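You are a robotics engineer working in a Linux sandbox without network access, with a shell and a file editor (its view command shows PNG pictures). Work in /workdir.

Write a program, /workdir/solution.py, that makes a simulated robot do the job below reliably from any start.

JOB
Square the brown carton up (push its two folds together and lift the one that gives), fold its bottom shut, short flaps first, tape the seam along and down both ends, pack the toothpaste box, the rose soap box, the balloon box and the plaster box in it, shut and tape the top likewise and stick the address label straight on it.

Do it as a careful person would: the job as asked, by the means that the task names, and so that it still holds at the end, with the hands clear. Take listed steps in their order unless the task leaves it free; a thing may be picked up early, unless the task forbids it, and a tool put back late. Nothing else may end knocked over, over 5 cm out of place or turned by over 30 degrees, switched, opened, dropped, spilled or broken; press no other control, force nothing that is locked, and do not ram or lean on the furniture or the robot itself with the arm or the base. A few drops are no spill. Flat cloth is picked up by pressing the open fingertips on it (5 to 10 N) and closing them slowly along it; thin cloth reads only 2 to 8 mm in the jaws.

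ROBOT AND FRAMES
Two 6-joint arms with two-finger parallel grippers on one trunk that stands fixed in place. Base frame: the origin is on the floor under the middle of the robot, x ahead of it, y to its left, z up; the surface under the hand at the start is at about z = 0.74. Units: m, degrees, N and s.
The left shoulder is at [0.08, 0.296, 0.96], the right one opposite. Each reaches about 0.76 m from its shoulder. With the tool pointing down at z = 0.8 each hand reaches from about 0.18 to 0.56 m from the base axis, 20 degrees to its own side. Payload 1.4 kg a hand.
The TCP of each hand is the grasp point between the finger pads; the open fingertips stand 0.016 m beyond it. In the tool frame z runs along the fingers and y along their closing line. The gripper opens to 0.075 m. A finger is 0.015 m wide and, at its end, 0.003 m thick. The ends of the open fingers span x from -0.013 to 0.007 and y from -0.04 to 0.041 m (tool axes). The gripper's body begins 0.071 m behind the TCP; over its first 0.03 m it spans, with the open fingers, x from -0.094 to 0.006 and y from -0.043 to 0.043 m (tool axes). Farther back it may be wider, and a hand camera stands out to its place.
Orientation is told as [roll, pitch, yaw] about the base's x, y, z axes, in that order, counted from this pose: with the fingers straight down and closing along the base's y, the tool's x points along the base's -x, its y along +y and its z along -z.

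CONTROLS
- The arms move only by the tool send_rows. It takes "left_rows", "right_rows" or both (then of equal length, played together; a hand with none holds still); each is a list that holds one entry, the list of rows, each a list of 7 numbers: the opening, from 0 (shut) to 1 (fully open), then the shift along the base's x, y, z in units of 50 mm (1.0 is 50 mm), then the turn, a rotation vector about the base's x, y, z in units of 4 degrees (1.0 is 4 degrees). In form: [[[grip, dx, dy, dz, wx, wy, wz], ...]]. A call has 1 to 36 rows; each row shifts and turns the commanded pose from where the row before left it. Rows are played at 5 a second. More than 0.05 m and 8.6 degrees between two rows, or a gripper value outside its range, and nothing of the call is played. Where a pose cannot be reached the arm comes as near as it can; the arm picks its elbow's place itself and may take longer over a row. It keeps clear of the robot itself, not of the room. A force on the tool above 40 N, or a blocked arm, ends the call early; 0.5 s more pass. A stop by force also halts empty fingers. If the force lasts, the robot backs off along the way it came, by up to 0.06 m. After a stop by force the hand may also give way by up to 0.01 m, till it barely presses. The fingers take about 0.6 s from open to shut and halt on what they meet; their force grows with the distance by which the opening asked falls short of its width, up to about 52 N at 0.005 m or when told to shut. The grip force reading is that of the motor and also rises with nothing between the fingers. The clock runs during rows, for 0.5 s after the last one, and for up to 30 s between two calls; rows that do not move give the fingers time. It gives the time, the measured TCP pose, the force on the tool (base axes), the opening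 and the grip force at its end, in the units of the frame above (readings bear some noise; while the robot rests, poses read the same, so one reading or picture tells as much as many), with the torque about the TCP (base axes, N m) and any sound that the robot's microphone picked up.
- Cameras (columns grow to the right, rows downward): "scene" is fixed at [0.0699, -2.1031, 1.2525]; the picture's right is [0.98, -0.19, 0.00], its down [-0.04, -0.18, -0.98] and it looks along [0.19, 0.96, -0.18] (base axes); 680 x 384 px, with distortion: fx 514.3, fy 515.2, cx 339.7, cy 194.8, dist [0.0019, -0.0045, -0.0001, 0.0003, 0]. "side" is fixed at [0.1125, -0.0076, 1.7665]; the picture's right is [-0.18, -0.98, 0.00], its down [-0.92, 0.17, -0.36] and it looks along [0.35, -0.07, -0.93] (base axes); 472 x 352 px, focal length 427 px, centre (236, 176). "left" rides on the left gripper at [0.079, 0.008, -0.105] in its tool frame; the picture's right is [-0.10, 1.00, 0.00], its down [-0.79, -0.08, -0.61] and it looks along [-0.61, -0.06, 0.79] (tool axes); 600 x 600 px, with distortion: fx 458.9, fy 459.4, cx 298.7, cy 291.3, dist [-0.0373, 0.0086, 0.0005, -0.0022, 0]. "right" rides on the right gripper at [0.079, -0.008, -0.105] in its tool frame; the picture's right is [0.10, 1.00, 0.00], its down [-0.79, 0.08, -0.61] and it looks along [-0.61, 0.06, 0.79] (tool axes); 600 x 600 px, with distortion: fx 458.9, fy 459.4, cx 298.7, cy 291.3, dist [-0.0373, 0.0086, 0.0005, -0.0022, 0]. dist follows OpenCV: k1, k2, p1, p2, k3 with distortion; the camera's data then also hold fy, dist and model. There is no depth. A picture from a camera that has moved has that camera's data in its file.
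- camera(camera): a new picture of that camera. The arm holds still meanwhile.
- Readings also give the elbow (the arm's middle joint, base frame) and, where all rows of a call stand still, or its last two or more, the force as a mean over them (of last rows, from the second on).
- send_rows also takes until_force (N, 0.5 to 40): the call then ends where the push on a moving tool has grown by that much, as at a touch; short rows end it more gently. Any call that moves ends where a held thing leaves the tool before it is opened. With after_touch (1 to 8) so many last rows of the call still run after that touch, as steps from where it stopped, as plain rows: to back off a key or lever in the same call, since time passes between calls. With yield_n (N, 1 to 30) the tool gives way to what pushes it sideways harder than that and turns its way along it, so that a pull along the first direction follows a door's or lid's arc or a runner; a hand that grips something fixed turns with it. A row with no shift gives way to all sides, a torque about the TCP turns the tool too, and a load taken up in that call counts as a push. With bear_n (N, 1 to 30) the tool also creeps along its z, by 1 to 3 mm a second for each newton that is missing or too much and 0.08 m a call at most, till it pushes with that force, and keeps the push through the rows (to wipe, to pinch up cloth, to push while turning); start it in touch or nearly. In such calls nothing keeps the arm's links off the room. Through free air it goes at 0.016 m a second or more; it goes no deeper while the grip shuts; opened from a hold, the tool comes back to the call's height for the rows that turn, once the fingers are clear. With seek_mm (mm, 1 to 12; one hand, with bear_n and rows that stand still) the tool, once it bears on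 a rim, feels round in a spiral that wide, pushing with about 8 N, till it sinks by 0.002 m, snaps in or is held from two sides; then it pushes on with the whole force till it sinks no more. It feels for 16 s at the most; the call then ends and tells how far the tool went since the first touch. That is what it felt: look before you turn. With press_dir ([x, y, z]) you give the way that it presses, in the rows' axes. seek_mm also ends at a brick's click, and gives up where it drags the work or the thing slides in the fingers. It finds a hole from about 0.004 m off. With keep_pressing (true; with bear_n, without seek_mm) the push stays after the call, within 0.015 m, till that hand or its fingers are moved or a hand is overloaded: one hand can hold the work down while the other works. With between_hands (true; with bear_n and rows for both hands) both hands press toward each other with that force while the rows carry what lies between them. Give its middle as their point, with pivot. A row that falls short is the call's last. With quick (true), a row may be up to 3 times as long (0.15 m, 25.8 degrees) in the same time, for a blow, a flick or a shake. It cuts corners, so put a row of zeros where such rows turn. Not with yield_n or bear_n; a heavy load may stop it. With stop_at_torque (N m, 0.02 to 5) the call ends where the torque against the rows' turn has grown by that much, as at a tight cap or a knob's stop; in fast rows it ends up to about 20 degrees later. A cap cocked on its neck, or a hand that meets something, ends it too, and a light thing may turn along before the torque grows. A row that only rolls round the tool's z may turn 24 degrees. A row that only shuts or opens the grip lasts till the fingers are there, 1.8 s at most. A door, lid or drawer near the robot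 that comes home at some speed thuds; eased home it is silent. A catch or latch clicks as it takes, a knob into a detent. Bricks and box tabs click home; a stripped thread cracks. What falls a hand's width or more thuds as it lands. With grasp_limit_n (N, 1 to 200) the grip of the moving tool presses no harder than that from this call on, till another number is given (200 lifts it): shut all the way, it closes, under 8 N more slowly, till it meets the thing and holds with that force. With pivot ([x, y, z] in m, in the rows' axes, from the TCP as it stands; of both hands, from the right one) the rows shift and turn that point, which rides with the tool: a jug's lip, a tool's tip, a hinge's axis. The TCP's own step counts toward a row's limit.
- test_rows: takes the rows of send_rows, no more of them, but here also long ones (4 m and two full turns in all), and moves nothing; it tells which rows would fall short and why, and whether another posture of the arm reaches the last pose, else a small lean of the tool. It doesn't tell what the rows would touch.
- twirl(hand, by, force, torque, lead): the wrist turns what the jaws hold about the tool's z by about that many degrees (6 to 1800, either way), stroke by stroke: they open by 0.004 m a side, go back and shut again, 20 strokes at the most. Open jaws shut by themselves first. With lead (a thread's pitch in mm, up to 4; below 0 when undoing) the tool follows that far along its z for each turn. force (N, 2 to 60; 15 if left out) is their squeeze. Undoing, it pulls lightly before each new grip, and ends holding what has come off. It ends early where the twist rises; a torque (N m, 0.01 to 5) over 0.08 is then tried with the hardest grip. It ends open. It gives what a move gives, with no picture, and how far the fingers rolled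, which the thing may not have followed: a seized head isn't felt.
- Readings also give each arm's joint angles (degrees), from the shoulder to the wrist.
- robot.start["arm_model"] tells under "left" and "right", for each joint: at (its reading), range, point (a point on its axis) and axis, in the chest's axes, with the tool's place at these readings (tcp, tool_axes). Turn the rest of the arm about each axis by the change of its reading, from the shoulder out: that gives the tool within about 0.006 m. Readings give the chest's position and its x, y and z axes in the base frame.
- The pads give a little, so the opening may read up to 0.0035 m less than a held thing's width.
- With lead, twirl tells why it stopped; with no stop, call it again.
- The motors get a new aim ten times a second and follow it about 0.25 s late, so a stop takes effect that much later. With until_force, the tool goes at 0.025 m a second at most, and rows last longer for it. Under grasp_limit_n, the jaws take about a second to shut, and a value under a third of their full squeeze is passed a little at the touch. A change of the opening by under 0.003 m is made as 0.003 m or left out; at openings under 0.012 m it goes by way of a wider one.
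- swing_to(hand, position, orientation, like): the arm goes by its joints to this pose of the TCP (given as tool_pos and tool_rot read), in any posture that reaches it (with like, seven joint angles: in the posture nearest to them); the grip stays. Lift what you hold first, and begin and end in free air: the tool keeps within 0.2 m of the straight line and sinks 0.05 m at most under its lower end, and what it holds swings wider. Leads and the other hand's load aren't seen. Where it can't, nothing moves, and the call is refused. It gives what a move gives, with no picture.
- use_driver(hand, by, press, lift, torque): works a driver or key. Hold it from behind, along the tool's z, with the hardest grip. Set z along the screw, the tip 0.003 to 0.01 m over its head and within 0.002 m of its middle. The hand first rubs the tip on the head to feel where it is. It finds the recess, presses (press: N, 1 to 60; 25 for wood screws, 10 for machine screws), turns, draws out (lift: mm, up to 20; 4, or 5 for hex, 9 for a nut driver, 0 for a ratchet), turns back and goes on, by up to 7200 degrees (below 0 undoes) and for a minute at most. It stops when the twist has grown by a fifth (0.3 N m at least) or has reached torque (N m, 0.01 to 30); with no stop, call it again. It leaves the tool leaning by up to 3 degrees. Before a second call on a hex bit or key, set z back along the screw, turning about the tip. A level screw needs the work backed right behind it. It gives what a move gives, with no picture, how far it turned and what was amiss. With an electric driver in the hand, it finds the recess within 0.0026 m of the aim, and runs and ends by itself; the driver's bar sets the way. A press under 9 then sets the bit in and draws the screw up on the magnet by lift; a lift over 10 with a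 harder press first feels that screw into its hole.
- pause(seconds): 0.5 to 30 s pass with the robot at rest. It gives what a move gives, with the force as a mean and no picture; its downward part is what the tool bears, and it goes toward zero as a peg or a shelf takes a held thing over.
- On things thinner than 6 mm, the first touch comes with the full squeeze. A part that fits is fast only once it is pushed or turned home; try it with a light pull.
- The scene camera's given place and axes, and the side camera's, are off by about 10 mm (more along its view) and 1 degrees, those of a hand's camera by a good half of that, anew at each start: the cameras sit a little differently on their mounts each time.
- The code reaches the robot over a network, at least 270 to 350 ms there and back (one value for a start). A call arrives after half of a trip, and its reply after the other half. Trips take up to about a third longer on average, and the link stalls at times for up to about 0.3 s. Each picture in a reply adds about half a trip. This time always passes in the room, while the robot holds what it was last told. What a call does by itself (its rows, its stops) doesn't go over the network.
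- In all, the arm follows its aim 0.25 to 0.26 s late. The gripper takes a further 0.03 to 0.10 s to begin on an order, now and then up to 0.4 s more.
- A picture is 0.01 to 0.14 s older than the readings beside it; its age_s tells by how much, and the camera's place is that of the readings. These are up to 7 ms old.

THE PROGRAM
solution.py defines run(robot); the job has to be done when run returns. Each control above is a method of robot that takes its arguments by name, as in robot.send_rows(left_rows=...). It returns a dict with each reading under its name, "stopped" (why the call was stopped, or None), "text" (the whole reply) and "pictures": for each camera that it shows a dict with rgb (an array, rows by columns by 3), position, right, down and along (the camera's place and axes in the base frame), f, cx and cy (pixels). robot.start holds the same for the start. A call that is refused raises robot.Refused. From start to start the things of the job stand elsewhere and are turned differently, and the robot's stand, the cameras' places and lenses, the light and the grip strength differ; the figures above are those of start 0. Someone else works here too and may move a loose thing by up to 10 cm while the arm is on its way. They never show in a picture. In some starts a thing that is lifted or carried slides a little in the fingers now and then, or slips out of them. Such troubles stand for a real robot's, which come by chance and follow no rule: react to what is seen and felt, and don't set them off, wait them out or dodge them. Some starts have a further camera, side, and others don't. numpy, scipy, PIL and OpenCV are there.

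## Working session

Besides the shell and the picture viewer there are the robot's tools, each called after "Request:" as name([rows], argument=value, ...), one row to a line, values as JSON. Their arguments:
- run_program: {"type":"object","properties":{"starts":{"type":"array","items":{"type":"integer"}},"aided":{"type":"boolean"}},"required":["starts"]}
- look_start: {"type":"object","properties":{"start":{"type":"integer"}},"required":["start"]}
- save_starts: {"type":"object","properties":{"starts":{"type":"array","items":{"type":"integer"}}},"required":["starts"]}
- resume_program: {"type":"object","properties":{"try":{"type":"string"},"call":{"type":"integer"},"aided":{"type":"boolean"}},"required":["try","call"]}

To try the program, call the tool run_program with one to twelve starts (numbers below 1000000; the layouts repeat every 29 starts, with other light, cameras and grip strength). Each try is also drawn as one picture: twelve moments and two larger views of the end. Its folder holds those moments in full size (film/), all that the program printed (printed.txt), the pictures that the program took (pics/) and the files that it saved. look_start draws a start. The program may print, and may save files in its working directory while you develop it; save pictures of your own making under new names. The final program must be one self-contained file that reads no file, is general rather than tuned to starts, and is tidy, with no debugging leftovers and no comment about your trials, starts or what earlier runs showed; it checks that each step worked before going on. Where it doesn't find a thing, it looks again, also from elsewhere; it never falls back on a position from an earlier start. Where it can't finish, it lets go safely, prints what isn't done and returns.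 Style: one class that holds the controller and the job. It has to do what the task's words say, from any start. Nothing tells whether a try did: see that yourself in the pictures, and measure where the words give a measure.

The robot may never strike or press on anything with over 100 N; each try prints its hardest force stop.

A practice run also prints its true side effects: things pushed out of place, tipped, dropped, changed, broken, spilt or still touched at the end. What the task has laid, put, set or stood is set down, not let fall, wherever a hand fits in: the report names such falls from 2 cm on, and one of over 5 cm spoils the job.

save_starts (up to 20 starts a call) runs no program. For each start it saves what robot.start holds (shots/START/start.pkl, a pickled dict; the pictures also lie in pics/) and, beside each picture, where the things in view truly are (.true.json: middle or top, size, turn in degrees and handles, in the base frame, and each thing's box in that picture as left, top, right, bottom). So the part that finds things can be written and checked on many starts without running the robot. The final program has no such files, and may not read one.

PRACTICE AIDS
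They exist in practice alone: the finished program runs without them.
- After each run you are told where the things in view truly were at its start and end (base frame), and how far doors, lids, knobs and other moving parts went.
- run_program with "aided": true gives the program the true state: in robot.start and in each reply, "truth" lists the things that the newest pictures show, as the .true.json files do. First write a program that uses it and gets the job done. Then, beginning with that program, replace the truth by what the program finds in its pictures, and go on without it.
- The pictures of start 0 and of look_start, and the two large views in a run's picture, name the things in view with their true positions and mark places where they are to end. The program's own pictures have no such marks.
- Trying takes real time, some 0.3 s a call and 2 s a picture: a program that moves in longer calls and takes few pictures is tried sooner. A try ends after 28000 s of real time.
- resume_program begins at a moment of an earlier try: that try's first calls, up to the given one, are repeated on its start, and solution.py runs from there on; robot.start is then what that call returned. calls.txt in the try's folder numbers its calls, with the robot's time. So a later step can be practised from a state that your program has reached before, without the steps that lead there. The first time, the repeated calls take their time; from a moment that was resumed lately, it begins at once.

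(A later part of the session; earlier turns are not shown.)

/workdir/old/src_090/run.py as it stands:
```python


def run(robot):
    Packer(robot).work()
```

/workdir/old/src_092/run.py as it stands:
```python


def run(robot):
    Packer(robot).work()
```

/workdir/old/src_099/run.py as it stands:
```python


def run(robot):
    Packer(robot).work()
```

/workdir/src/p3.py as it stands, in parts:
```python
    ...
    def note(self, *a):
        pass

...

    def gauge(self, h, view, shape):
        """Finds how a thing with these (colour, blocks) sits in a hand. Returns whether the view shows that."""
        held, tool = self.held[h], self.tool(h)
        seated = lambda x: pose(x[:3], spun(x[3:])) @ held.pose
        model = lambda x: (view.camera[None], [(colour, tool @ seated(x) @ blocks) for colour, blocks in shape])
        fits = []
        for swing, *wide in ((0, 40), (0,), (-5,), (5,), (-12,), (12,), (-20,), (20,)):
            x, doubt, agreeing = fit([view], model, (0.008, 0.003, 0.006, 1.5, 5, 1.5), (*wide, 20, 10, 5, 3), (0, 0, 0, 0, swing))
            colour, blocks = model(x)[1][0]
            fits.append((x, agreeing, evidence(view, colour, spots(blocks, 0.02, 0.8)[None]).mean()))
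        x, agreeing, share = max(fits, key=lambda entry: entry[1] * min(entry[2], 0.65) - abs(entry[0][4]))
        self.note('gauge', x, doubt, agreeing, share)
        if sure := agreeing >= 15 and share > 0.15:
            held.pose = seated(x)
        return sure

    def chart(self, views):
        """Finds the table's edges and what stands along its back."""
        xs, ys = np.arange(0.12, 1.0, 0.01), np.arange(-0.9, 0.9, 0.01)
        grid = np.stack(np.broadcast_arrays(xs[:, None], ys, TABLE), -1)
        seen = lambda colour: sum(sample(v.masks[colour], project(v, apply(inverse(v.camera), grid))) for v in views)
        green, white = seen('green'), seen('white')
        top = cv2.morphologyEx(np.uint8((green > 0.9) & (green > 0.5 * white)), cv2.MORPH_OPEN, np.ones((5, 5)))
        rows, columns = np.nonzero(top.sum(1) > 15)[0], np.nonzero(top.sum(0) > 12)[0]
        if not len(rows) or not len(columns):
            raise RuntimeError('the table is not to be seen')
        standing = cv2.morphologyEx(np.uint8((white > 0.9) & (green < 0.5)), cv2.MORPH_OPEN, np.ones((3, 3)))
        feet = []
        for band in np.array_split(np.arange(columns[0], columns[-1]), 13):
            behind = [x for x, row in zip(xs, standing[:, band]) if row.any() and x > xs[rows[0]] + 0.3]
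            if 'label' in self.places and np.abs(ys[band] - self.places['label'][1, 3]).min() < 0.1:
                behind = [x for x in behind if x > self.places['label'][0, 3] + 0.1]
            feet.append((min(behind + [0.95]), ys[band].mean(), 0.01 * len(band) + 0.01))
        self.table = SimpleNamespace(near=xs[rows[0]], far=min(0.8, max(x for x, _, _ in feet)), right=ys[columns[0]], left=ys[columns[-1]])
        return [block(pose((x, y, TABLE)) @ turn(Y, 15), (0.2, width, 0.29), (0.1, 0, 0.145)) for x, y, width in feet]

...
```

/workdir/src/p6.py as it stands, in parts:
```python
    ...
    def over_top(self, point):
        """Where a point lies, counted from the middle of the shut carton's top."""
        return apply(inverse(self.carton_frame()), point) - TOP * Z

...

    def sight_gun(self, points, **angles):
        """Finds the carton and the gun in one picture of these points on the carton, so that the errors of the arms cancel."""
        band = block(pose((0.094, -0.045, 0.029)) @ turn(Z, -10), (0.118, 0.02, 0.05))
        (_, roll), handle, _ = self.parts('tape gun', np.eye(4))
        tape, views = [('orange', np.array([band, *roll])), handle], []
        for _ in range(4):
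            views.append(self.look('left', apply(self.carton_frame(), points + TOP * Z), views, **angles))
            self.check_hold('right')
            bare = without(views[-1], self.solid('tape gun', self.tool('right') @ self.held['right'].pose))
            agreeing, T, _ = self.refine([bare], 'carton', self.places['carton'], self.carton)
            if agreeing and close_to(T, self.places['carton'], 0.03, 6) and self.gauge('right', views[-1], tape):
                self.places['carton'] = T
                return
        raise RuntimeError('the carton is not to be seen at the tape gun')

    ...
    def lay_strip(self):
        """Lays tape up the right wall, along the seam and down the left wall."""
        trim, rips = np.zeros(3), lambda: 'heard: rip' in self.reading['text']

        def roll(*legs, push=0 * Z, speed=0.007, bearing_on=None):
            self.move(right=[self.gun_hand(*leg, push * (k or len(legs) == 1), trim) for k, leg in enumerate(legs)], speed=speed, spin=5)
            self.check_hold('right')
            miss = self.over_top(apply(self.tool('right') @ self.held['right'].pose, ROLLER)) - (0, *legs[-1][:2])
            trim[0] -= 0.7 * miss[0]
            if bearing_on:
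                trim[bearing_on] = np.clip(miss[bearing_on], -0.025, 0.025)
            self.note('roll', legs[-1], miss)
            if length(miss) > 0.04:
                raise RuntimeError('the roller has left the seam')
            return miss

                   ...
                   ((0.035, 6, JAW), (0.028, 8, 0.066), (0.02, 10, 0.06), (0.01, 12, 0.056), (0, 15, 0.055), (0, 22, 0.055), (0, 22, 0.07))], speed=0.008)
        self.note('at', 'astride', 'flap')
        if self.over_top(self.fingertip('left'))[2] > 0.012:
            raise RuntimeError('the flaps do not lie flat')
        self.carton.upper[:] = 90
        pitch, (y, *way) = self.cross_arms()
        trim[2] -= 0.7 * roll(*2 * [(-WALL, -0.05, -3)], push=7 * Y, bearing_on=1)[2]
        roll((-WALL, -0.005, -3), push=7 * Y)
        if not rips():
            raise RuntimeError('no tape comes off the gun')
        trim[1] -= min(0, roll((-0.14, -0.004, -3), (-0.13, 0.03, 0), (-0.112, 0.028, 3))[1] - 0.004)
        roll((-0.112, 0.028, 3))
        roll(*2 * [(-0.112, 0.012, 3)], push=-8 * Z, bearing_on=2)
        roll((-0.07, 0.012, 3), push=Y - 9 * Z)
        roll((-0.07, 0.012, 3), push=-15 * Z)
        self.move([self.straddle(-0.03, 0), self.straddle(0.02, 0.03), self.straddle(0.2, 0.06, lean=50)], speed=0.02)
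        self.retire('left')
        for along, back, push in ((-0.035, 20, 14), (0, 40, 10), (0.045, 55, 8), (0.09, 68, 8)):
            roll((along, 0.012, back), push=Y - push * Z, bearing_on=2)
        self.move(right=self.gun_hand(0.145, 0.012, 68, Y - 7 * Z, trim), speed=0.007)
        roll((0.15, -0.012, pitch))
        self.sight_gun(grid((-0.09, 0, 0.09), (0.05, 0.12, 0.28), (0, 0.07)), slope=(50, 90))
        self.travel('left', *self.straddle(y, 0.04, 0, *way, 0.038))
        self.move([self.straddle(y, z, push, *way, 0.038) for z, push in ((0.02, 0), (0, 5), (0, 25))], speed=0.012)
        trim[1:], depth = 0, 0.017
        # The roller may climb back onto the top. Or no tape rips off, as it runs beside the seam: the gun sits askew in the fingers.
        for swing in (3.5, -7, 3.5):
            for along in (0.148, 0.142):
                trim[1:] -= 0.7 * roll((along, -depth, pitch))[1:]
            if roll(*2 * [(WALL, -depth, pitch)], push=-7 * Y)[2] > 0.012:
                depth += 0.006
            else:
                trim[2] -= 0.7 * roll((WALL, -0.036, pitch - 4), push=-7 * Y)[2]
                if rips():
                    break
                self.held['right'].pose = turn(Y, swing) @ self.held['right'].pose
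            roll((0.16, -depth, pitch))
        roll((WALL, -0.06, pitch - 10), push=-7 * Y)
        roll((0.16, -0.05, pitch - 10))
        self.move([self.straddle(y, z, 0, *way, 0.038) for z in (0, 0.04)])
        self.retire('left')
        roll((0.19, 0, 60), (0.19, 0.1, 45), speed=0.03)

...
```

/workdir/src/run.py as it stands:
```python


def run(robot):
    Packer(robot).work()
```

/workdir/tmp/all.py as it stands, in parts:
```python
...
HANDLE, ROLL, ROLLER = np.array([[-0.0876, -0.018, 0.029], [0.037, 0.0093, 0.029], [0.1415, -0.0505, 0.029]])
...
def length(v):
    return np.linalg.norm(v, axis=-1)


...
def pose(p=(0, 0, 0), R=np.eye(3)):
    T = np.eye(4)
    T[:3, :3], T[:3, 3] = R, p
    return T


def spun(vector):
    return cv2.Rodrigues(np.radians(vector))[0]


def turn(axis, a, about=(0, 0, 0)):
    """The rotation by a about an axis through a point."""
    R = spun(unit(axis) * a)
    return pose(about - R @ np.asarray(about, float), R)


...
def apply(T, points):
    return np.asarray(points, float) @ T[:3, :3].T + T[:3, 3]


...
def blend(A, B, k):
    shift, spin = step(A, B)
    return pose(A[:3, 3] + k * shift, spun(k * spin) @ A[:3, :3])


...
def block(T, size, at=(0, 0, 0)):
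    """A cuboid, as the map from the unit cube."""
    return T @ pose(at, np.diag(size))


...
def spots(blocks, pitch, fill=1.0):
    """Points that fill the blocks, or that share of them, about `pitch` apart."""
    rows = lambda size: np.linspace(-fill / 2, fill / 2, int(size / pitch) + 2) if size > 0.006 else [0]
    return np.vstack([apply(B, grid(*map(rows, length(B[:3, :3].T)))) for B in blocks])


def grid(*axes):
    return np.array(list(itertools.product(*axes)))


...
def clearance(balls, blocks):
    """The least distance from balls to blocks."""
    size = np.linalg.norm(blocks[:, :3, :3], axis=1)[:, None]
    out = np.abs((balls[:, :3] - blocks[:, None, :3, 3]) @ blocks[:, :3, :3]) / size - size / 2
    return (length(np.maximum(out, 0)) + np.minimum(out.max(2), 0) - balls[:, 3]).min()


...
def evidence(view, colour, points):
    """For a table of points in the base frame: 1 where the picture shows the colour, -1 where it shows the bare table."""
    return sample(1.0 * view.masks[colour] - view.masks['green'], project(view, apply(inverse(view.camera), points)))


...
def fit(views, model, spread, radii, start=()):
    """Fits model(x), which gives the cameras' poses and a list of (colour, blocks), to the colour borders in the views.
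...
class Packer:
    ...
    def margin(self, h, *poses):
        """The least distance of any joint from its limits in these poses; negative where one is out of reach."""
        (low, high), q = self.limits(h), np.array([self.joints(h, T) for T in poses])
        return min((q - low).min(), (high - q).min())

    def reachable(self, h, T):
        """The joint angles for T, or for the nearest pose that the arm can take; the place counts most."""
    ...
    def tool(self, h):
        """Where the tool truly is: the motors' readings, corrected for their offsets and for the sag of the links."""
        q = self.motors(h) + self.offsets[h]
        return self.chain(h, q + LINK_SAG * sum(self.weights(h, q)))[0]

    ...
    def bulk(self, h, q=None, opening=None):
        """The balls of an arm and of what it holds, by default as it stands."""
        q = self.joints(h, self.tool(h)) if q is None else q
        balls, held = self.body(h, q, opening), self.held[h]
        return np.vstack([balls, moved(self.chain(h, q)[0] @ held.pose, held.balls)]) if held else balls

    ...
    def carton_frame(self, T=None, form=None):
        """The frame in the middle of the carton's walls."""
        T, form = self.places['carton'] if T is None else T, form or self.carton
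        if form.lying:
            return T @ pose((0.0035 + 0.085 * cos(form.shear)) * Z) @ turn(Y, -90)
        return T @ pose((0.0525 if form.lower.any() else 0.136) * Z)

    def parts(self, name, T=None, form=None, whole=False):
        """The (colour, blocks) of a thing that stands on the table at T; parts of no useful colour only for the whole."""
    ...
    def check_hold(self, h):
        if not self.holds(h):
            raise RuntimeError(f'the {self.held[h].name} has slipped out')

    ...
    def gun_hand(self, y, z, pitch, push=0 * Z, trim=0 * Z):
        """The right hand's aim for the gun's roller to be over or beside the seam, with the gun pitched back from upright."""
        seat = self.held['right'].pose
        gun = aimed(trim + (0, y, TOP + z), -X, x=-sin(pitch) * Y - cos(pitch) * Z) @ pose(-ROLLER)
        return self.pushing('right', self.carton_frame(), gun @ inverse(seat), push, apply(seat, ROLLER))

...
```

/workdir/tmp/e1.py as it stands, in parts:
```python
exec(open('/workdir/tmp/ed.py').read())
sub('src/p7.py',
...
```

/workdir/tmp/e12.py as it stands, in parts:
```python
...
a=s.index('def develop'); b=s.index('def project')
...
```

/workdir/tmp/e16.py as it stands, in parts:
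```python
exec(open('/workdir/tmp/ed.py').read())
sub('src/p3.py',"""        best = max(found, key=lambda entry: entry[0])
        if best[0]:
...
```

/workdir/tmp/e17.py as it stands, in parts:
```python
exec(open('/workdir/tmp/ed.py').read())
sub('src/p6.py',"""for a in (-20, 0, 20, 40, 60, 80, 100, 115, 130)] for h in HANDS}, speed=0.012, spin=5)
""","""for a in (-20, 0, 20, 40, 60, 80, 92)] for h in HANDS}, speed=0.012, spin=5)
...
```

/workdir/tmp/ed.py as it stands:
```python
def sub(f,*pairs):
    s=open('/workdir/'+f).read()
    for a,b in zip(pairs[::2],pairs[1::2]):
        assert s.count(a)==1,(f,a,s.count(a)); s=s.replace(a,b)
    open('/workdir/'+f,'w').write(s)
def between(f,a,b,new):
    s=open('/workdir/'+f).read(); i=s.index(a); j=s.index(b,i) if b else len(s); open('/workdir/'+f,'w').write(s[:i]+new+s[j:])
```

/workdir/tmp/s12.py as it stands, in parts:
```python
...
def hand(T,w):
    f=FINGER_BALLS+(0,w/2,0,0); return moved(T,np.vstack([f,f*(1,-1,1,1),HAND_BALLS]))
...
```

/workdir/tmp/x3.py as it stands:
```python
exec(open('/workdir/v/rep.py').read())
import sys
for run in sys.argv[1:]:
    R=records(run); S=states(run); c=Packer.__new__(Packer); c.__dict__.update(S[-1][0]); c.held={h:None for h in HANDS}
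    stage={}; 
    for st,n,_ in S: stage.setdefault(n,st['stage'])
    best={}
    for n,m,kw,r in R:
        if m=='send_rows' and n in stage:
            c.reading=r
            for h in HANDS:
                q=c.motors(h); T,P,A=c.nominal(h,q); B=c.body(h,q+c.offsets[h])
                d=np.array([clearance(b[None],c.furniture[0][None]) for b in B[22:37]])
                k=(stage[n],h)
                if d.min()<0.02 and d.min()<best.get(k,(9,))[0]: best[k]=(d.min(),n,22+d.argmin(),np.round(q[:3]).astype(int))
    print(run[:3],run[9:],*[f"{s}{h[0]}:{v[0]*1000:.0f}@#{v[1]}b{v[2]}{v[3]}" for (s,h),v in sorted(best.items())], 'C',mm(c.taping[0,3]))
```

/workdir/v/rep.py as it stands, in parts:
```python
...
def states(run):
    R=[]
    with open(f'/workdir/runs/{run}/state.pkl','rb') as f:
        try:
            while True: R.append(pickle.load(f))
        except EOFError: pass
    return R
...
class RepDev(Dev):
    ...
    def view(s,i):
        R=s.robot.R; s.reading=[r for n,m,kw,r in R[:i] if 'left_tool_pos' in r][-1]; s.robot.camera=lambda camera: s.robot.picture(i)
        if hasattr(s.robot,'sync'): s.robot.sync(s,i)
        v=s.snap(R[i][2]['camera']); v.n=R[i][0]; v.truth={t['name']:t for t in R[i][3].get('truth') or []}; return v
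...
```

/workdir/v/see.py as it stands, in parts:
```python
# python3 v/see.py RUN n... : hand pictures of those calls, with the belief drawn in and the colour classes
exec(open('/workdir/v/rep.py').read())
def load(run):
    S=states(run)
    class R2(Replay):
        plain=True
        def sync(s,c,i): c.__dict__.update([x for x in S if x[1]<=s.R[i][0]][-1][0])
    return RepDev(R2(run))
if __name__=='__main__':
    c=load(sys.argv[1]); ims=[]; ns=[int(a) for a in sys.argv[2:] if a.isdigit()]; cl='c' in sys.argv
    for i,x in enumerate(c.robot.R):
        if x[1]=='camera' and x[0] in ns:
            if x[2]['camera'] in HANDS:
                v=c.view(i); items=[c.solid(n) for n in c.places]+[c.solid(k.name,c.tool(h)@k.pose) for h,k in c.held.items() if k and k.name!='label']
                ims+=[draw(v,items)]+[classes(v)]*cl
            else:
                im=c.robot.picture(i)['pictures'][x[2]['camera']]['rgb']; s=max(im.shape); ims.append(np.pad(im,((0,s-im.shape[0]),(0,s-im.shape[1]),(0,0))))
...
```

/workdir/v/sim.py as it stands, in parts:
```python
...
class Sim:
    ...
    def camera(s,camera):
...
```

```bash
cd /workdir && cat > tmp/y1.py <<'EOF'
exec(open('/workdir/v/see.py').read().split("if __name__")[0])
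import re,copy,os
from multiprocessing import Pool
def one(run):
    c=load(run); S=states(run); idx={x[0]:i for i,x in enumerate(c.robot.R) if x[1]=='camera' and x[2]['camera']=='left'}; out=[]
    for n,k,miss,true in re.findall(r'#(\d+) gauge .*\n +#(\d+) roll \[(?:148 -17|-160  -50)\] miss \[(.*?)\].*true \[(.*?)\]',open(f'runs/{run}/log.txt').read()):
        n,k=int(n),int(k); m=max(j for j in idx if j<=n); v=c.view(idx[m]); held=c.held['right']; tool=c.tool('right'); P0=held.pose.copy()
        band = block(pose((0.094, -0.045, 0.029)) @ turn(Z, -10), (0.118, 0.02, 0.05)); (_, roll), handle, _ = c.parts('tape gun', np.eye(4),0)
        shape=[('orange', np.array([band, *roll])), handle]
        st=[x for x in S if x[1]<=k][-1][0]; P1=st['held']['right'].pose; c.places=st['places']; K=c.carton_frame()[:3,:3]
        miss,true=[np.array(a.split(),float) for a in (miss,true)]; second=true[1]>0
        e0=true-miss-((0,148,-17) if second else (0,-160,-50))
        def err(P): return e0+1000*K.T@(apply(tool@P1,ROLLER)-apply(tool@P,ROLLER))
        res={'log':err(P1),'none':err(P0)}
        for name,(mean,spread) in VAR.items():
            seated = lambda x: pose(x[:3], spun(x[3:]+mean*Y)) @ P0
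            model = lambda x: (v.camera[None], [(colour, tool @ seated(x) @ blocks) for colour, blocks in shape])
            F=[fit([v], model, spread, (*wide, 20, 10, 5, 3), (0, 0, 0, 0, swing*spread[4])) for swing, *wide in ((0, 40), (0,), (-1,), (1,))]
            x=max(F,key=lambda f:f[2]-abs(f[0][4])*5/spread[4])[0]; res[name]=err(seated(x))
        out.append((run,n,second,res))
    return out
VAR={'old':(0,(0.008, 0.003, 0.006, 1.5, 5, 1.5)),'s1.5':(0,(0.008, 0.003, 0.006, 1.5, 1.5, 1.5)),'s.5':(0,(0.008, 0.003, 0.006, 1.5, .5, 1.5)),'m2s.5':(2,(0.008, 0.003, 0.006, 1.5, .5, 1.5)),'m2s.2':(2,(0.008, 0.003, 0.006, 1.5, .2, 1.5)),'m2s.3t':(2,(0.008, 0.002, 0.002, .7, .3, 1.5))}
runs=[r for r in sorted(os.listdir('runs')) if r[:3] in ('092','096','100')]
with Pool(8) as p: D=sum(p.map(one,runs),[])
for second in (False,True):
    d=[x for x in D if x[2]==second]; print('second' if second else 'first',len(d))
    for k in d[0][3]:
        E=np.array([x[3][k] for x in d]); print('  %-7s'%k,'mean',E.mean(0).round(1),'sd',E.std(0).round(1),'x',np.sort(E[:,0])[[0,1,2,-3,-2,-1]].round(),'z',np.sort(E[:,2])[[0,1,-3,-2,-1]].round())
EOF
nproc; time python3 tmp/y1.py
```

```text
2
first 58
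  log     mean [ 2.5  3.9 -0.7] sd [3.2 3.5 2.1] x [-6. -4. -3.  8.  8. 10.] z [-6. -5.  2.  4.  8.]
  none    mean [6.4 0.3 4.2] sd [4.1 2.7 1.9] x [-2. -0.  1. 15. 18. 19.] z [-1.  0.  8.  8.  8.]
  old     mean [ 2.5  3.9 -0.7] sd [3.3 3.5 2.1] x [-6. -4. -3.  8.  8. 12.] z [-6. -5.  2.  4.  8.]
  s1.5    mean [ 3.1  3.7 -0.7] sd [3.3 3.5 2.1] x [-6. -4. -2.  8. 10. 11.] z [-6. -5.  2.  5.  8.]
  s.5     mean [ 3.7  3.5 -0.8] sd [3.3 3.5 2.2] x [-5. -3. -2. 10. 11. 12.] z [-6. -5.  3.  5.  8.]
  m2s.5   mean [ 7.2  1.8 -0.9] sd [3.4 3.1 2.2] x [ 0.  1.  1. 15. 15. 15.] z [-7. -5.  2.  3.  9.]
  m2s.2   mean [ 7.5  1.7 -0.9] sd [3.4 3.1 2.2] x [ 0.  1.  2. 15. 16. 16.] z [-7. -5.  2.  3.  9.]
  m2s.3t  mean [ 9.9 -1.9 -1.9] sd [4.6 3.2 2.5] x [ 2.  3.  3. 22. 25. 25.] z [-8. -7.  3.  4.  8.]
second 59
  log     mean [0.8 1.6 0.2] sd [6.2 2.  3.9] x [-21. -16. -10.  13.  14.  14.] z [-10.  -8.   6.   9.  16.]
  none    mean [-4.9 -2.6 -2.2] sd [4.2 3.1 3.5] x [-13. -12. -12.   3.   3.   4.] z [-11. -11.   3.   3.   6.]
  old     mean [0.8 1.6 0.2] sd [6.2 2.  3.9] x [-21. -16. -10.  12.  14.  14.] z [-10.  -8.   6.   9.  16.]
  s1.5    mean [-2.1  1.2  0.7] sd [4.5 2.3 4.3] x [-20. -14. -10.   4.   4.   7.] z [-13.  -8.   7.   9.  16.]
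  s.5     mean [-4.2  1.1  1.3] sd [3.9 2.4 4.5] x [-18. -13. -11.   2.   3.   5.] z [-12.  -9.   7.   9.  16.]
  m2s.5   mean [ 0.9  1.5 -0.3] sd [3.7 2.7 3.7] x [-13.  -7.  -5.   7.   7.   7.] z [-12. -10.   5.   5.  11.]
  m2s.2   mean [ 1.   1.5 -0.3] sd [3.5 2.7 3.6] x [-13.  -5.  -4.   7.   7.   7.] z [-12. -10.   5.   6.  10.]
  m2s.3t  mean [ 1.8  1.3 -0.6] sd [3.2 3.1 3.5] x [-6. -5. -5.  7.  7.  8.] z [-12.  -9.   5.   5.   7.]
real	0m58.111s
user	1m50.420s
sys	0m2.004s
```

```bash
cd /workdir && python3 - <<'EOF'
exec(open('tmp/ed.py').read())
between('src/p3.py',"    def gauge(","    def chart(",'''    def gauge(self, h, view, shape, again=False):
        """Finds how a thing with these (colour, blocks) sits in a hand. Returns whether the view shows that.

        It is first sought where it is expected, the more narrowly if it was gauged before, and then swung in the fingers.
        """
        held, tool = self.held[h], self.tool(h)
        seated = lambda x: pose(x[:3], spun(x[3:])) @ held.pose
        model = lambda x: (view.camera[None], [(colour, tool @ seated(x) @ blocks) for colour, blocks in shape])
        narrow, wide = (0.008, 0.002, 0.002, 0.7, 0.3, 1.5), (0.008, 0.003, 0.006, 1.5, 5, 1.5)
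        for spread, swings in [(narrow, [0])] * again + [(wide, (0, -5, 5)), (wide, (-12, 12, -20, 20))]:
            fits = [fit([view], model, spread, (*first, 20, 10, 5, 3), (0, 0, 0, 0, swing)) for swing in swings for first in ((), [40])]
            x, doubt, agreeing = max(fits, key=lambda result: result[2] - abs(result[0][4]))
            colour, blocks = model(x)[1][0]
            share = evidence(view, colour, spots(blocks, 0.02, 0.8)[None]).mean()
            self.note('gauge', x, doubt, agreeing, share)
            if agreeing >= 15 and share > 0.25:
                held.pose = seated(x)
                return True
        return False

''')
sub('src/p6.py',"def sight_gun(self, points, **angles):","def sight_gun(self, points, again=False, **angles):",
"self.gauge('right', views[-1], tape)","self.gauge('right', views[-1], tape, again)",
"trim, rips = np.zeros(3), lambda: 'heard: rip' in self.reading['text']","gun, trim, rips = self.held['right'], np.zeros(3), []",
"""            self.check_hold('right')
            miss = self.over_top(apply(self.tool('right') @ self.held['right'].pose, ROLLER))""","""            self.check_hold('right')
            rips.append('heard: rip' in self.reading['text'])
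            miss = self.over_top(apply(self.tool('right') @ gun.pose, ROLLER))""",
"if not rips():","if not any(rips):","if rips():","if any(rips[-2:]):",
"self.held['right'].pose = turn(Y, swing) @ self.held['right'].pose","gun.pose = turn(Y, swing) @ gun.pose",
"""        self.sight_gun(grid((-0.09, 0, 0.09), (0.05, 0.12, 0.28), (0, 0.07)), slope=(50, 90))""",
"""        gun.pose = turn(Y, 2) @ gun.pose
        self.sight_gun(grid((-0.09, 0, 0.09), (0.05, 0.12, 0.28), (0, 0.07)), again=True, slope=(50, 90))""")
EOF
F(){ grep -v "carton \[" | sed 's/  */ /g; s/ roll / /; s/ miss//' | cut -c1-100; }; grep -B7 "Trying" runs/100_start87/log.txt | F; for k in 90 97 102; do echo; grep -B2 -A1 "roll \[160 -17" runs/100_start$k/log.txt | F; done; echo; grep -B4 -A3 "label has been moved" runs/100_start97/log.txt | F
```

```text
 #222 gauge [ 3 0 -5] [ 1.8 -0.3 -0.1] n 44 ev 0.83
 #223 [-160 -50] [-1 1 3] [ 2 -1 -4] true [ 9 -160 -39] C[6 7]0.5
 #227 astride l tip[ 458 -141 922] F[ 2 1 21] w69 r tip[ 499 -319 1077] F[ 0 -1 -4] w22 bbf:90 btf:-
 #228 cross 82 [ 0. 40. 45. 15.] 17
 #229 [-136 -50] [-1 8 3] [ 0 -6 -5] rip true [ 15 -135 -40] C[11 7]0.5
 #231 [-136 -5] [-5 52 11] [ 1 0 -4] rip true [ 8 -84 13] C[11 7]0.5
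Trying to tape the bottom: the roller has left the seam.


 #251 [136 -17] [-3 -1 0] [-3 4 -4] rip true [ -6 136 -27] C[7 7]0.9
 #253 [136 -36] [ 1 -2 4] [-2 4 -3] true [ -5 136 -40] C[7 7]0.9
 #255 [160 -17] [ 7 0 -4] [ 0 2 -4] true [ 21 156 -34] C[7 7]0.9
 #257 [148 -17] [-1 1 -6] [ 2 4 -6] true [ 5 148 -33] C[7 7]0.9
--
 #261 [136 -17] [-3 -4 0] [-2 2 -3] true [ -2 137 -25] C[7 7]0.9
 #263 [136 -36] [-2 -4 7] [-1 7 -4] true [ 0 137 -35] C[7 7]0.9
 #265 [160 -17] [27 -1 -4] [ 2 4 -6] true [ 17 155 -34] C[7 7]0.9
 #267 [148 -17] [-10 -1 -3] [ 0 -1 -5] true [-19 144 -30] C[7 7]0.9

 #250 [136 -17] [-4 -5 0] [-1 4 -3] rip true [ 0 136 -21] C[-16 3]-0.1
 #252 [136 -36] [-1 -5 6] [-2 3 -2] true [ 2 135 -34] C[-16 3]-0.1
 #254 [160 -17] [ 5 0 -4] [-2 -4 -2] true [ 22 159 -25] C[-16 3]-0.1
 #256 [148 -17] [ 1 0 -5] [ 0 5 -6] true [ 16 148 -28] C[-16 3]-0.1
--
 #260 [136 -17] [-2 -3 1] [ 1 9 -4] true [ 14 137 -23] C[-16 3]-0.1
 #262 [136 -36] [-1 -4 7] [ 0 8 -3] true [ 14 137 -34] C[-16 3]-0.1
 #264 [160 -17] [ 4 0 -5] [-2 -4 -3] true [ -3 160 -25] C[-16 3]-0.1
 #266 [148 -17] [-1 0 -5] [ 1 3 -5] true [-11 150 -27] C[-16 3]-0.1
--
 #270 [136 -17] [-4 -5 0] [ 1 9 -4] true [-13 136 -21] C[-16 3]-0.1
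 #272 [136 -36] [-1 -5 5] [-1 5 -3] true [-10 136 -35] C[-16 3]-0.1
 #274 [160 -17] [ 5 -1 -4] [-1 -7 -3] true [ 10 159 -25] C[-16 3]-0.1
 #276 [136 -60] [-6 -7 1] [ 0 10 -4] rip true [ -2 135 -65] C[-16 3]-0.1

 form -0 [90 90 90 90] bbf:90 btf:90 ftf:90 ltf:90 rtf:90 rw:90
 #641 label [653 368] -4 err [ 2 12]1.0 sd 0.4 0.3 n 90 ev 0.89
 #644 label [640 366] -4 err [-11 10]0.6 sd 0.4 0.4 n 28 ev 0.92
 #644 confirm label 0.95 23.65885879767307 [-12 -2] -0.4
Trying to peel the label off: the label has been moved.
 confirm:905<peel_label:1840<guarded:2037<<lambda>:2045 #644
```

```bash
cd /workdir && python3 - <<'EOF'
exec(open('tmp/ed.py').read())
sub('src/p6.py',"if length(miss) > 0.04:","if length(miss * (1, 0.6, 1)) > 0.04:")
EOF
grep -n "text" v/*.py | cut -c1-200; grep -n "gauge" v/*.py | cut -c1-200
```

```text
v/sim.py:19:        r=dict(stopped=None,text='heard: rip',clock=s.rows/5)
v/job.py:52:    def gauge(s,*a): return None if s.quick else super().gauge(*a)
```

```bash
cd /workdir && sed -i 's/def gauge(s,\*a): return None if s.quick else super().gauge(\*a)/def gauge(s,*a): return None if s.quick else super().gauge(*a)/' v/job.py && (timeout 280 python3 v/job.py 3 2>&1 | tail -4 | cut -c1-200 &  timeout 280 python3 v/job.py 14 2>&1 | tail -4 | cut -c1-200; wait); ./mk.sh final; cp final.py solution.py 2>/dev/null; cat mk.sh; head -c 300 solution.py; wc solution.py; grep -c "self.note\|def note" solution.py
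```

```text
  File "/workdir/v/job.py", line 56, in sight_gun
    def sight_gun(s,p,**a): s.look('left',apply(s.carton_frame(),p+TOP*Z),**a)
                            ~~~~~~^^^^^^^^^^^^^^^^^^^^^^^^^^^^^^^^^^^^^^^^^^^^
TypeError: Packer.look() got an unexpected keyword argument 'again'
  File "/workdir/v/job.py", line 56, in sight_gun
    def sight_gun(s,p,**a): s.look('left',apply(s.carton_frame(),p+TOP*Z),**a)
                            ~~~~~~^^^^^^^^^^^^^^^^^^^^^^^^^^^^^^^^^^^^^^^^^^^^
TypeError: Packer.look() got an unexpected keyword argument 'again'
#!/bin/bash
# ./mk.sh dev/eN.py ... : program parts + dev layer + experiment;  ./mk.sh final : the finished program
cd /workdir
if [ "$1" = final ]; then ./final.py; else cat src/p[0-9]*.py src/dev.py "$@" > solution.py; fi
python3 -m py_compile solution.py
#!/usr/bin/env python3
# builds the finished program from src/, without the dev hooks
import re,glob,ast
s=''.join(open(f).read() for f in sorted(glob.glob('/workdir/src/p[0-9]*.py'))+['/workdir/src/run.py'])
def sub(a,b):
    global s
    assert s.count(a)==1,(a,s.count(a)); s=s.replace(a,b)
sub("   33  170 1832 solution.py
1Traceback (most recent call last):
  File "/workdir/./final.py", line 16, in <module>
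    sub("""        best = max(itertools.product(guns, holds), key=room)
    ~~~^^^^^^^^^^^^^^^^^^^^^^^^^^^^^^^^^^^^^^^^^^^^^^^^^^^^^^^^^^^^^^^^
            return best
            ^^^^^^^^^^^
    ""","""        return max(itertools.product(guns, holds), key=room)
    ^^^^^^^^^^^^^^^^^^^^^^^^^^^^^^^^^^^^^^^^^^^^^^^^^^^^^^^^^^^^^^^^^^^
    """)
    ^^^^
  File "/workdir/./final.py", line 7, in sub
    assert s.count(a)==1,(a,s.count(a)); s=s.replace(a,b)
           ^^^^^^^^^^^^^
AssertionError: ('        best = max(itertools.product(guns, holds), key=room)\n        return best\n', 0)
```

```bash
cd /workdir && cat final.py; sed -i 's/def sight_gun(s,p,\*\*a):/def sight_gun(s,p,again=False,**a):/' v/job.py
```

```text
#!/usr/bin/env python3
# builds the finished program from src/, without the dev hooks
import re,glob,ast
s=''.join(open(f).read() for f in sorted(glob.glob('/workdir/src/p[0-9]*.py'))+['/workdir/src/run.py'])
def sub(a,b):
    global s
    assert s.count(a)==1,(a,s.count(a)); s=s.replace(a,b)
sub("    def note(self, *a):\n        pass\n\n","")
s=re.sub(r"^ *self\.note\(.*\n","",s,flags=re.M)
sub("        self.views = views\n","")
sub("        x, doubt, agreeing = fit(views, model, 2 * ARM","        x, _, agreeing = fit(views, model, 2 * ARM")
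sub("        return doubt, agreeing\n","        return agreeing\n")
sub("""        doubt, agreeing = self.calibrate(views, list(self.places), (6, 4, 3))
        if agreeing < 300:""","""        if self.calibrate(views, list(self.places), (6, 4, 3)) < 300:""")
sub("x, doubt, agreeing = max(fits","x, _, agreeing = max(fits")
sub("""        best = max(itertools.product(guns, holds), key=room)
        return best
""","""        return max(itertools.product(guns, holds), key=room)
""")
open('/workdir/solution.py','w').write(s)
tree=ast.parse(s)
for f in ast.walk(tree):
    if isinstance(f,ast.FunctionDef):
        names=[n for n in ast.walk(f) if isinstance(n,ast.Name)]
        un={n.id for n in names if isinstance(n.ctx,ast.Store)}|{a.arg for a in f.args.args}
        un-={n.id for n in names if isinstance(n.ctx,ast.Load)}|{'_','self'}
        if un: print('unused in',f.name,un)
        if len(re.findall(r'\b'+f.name+r'\b',s))<2 and f.name not in('run','__init__'): print('never called',f.name)
for n in tree.body:
    if isinstance(n,ast.Assign):
        for t in ast.walk(n.targets[0]):
            if isinstance(t,ast.Name) and len(re.findall(r'\b'+t.id+r'\b',s))<2: print('unused constant',t.id)
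print(len(s.splitlines()),'lines; longest',max(map(len,s.splitlines())))
```

```bash
cd /workdir && python3 - <<'EOF'
s=open('final.py').read()
a=s.index('sub("""        best = max(itertools'); b=s.index("open('/workdir/solution.py','w')")
open('final.py','w').write(s[:a]+s[b:])
EOF
(timeout 400 python3 v/job.py 3 2>&1 | tail -3 | cut -c1-200 &  timeout 400 python3 v/job.py 14 2>&1 | tail -3 | cut -c1-200; wait); ./mk.sh final; head -c 120 solution.py; grep -c "self.note\|def note" solution.py; cp solution.py old/final_101.py; cp -r src old/src_101
```

```text
  tape the botto: l-carton -3 lay_strip:1630<tape_seam:1702; r-furn -5 roll:1612<lay_strip:1673; l-reach -6 lay_strip:1629<tape_seam:1702
  pack the ballo: l-reach -5 put:1043<put:40
  tape the top: l-carton -2 lay_strip:1630<tape_seam:1702; r-furn -3 roll:1612<lay_strip:1673
  tape the botto: l-carton -3 lay_strip:1630<tape_seam:1702; r-furn -5 roll:1612<lay_strip:1673; l-reach -6 lay_strip:1629<tape_seam:1702
  pack the ballo: l-reach -5 put:1043<put:40
  tape the top: l-carton -2 lay_strip:1630<tape_seam:1702; r-furn -3 roll:1612<lay_strip:1673
1925 lines; longest 154
"""Erects, packs, tapes and labels a carton with two arms.

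Poses are 4 x 4 matrices in the base frame; lengths are in m0
```

```bash
cd /workdir && sed -n '1673p' tmp/all.py; grep -n "furn" v/job.py | cut -c1-260; python3 tmp/x3.py $(ls runs | grep '^100_start') | cut -c1-200
```

```text
        roll((0.19, 0, 60), (0.19, 0.1, 45), speed=0.03)
14:            rec(h[0]+'-furn',clearance(B[h],np.array(c.furniture)))
64:    c.furniture+=[block(pose((x,y,TABLE))@turn(Y,15),(.2,.1,.29),(.1,0,.145)) for x,y in r.feet]
100 101 C 460
100 102 C 460
100 103 C 460
100 107 C 460
100 87 C 460
100 88 C 460
100 90 C 460
100 96 C 460
100 97 C 460
100 98 C 460
```

```bash
cd /workdir && cat > tmp/y2.py <<'EOF'
exec(open('/workdir/v/rep.py').read())
import sys,re
for run in sys.argv[1:]:
    S=states(run); out=[]
    for n in re.findall(r'#(\d+) roll \[160 -50',open(f'runs/{run}/log.txt').read()):
        st=[x for x in S if x[1]<=int(n)][-1][0]; c=Packer.__new__(Packer); c.__dict__.update(st); best=(9,)
        A,B,C=c.aim['right'],c.gun_hand(.19,0,60),c.gun_hand(.19,.1,45)
        for k,T in enumerate([blend(A,B,k) for k in (0,.5,1)]+[blend(B,C,k) for k in (.33,.66,1)]):
            q=c.reachable('right',T); balls=c.bulk('right',q)
            for j,F in enumerate(c.furniture):
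                d=[clearance(b[None],F[None]) for b in balls]
                best=min(best,(min(d),k,j,int(np.argmin(d)),int(c.margin('right',T))))
        out.append('%.0f k%d f%d b%d m%d'%(best[0]*1000,*best[1:]))
    print(run[9:],' | '.join(out))
EOF
python3 tmp/y2.py 100_start87 100_start98 100_start102 100_start107
```

```text
87 -1 k3 f1 b24 m17 | 0 k4 f1 b24 m24
98 1 k3 f1 b24 m20 | 6 k5 f1 b24 m21
102 -6 k3 f1 b24 m20 | 3 k5 f1 b24 m21
107 1 k3 f1 b24 m16 | 8 k5 f1 b24 m20
```

```bash
cd /workdir && cat > tmp/y3.py <<'EOF'
exec(open('/workdir/v/rep.py').read())
import sys,re
C=[]
for run in sys.argv[1:]:
    S=states(run)
    for n in re.findall(r'#(\d+) roll \[160 -50',open(f'runs/{run}/log.txt').read()):
        st=[x for x in S if x[1]<=int(n)][-1][0]; c=Packer.__new__(Packer); c.__dict__.update(st); C.append(c)
for legs in (((.19,0,60),(.19,.1,45)),((.17,0,65),(.16,.1,60)),((.17,0,70),(.15,.1,70)),((.165,0,70),(.14,.1,60)),((.165,0.01,68),(.13,.1,68)),((.09,.012,68),(.145,.012,68)),((.145,.012,68),(.15,-.012,78))):
    o=[]
    for c in C:
        P=[c.gun_hand(*l) for l in legs]; P=[blend(*P,k) for k in (0,.33,.66,1)]
        o.append('%d/%d'%(1000*min(clearance(c.bulk('right',c.reachable('right',T)),c.furniture[1][None]) for T in P),c.margin('right',*P)))
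    print(legs,*o)
EOF
python3 tmp/y3.py 100_start87 100_start98 100_start102 100_start107
```

```text
((0.19, 0, 60), (0.19, 0.1, 45)) -1/1 0/23 0/3 5/11 -6/4 3/13 1/1 7/12
((0.17, 0, 65), (0.16, 0.1, 60)) -1/10 0/24 0/13 6/18 -6/14 3/20 0/9 7/20
((0.17, 0, 70), (0.15, 0.1, 70)) 0/13 1/23 0/16 9/10 -6/17 6/12 1/12 10/11
((0.165, 0, 70), (0.14, 0.1, 60)) -1/22 2/24 1/24 7/14 -5/25 4/16 0/22 8/16
((0.165, 0.01, 68), (0.13, 0.1, 68)) -1/22 2/24 1/24 7/18 -5/25 4/19 0/23 8/19
((0.09, 0.012, 68), (0.145, 0.012, 68)) 0/23 8/25 2/25 14/22 -4/26 11/24 1/23 14/21
((0.145, 0.012, 68), (0.15, -0.012, 78)) 0/22 8/24 2/23 14/14 -4/25 11/16 1/22 14/15
```

```bash
cd /workdir && cmp solution.py old/final_101.py && wc -l solution.py && ls runs | tail -5
```

```text
1925 solution.py
100_start88
100_start90
100_start96
100_start97
100_start98
```

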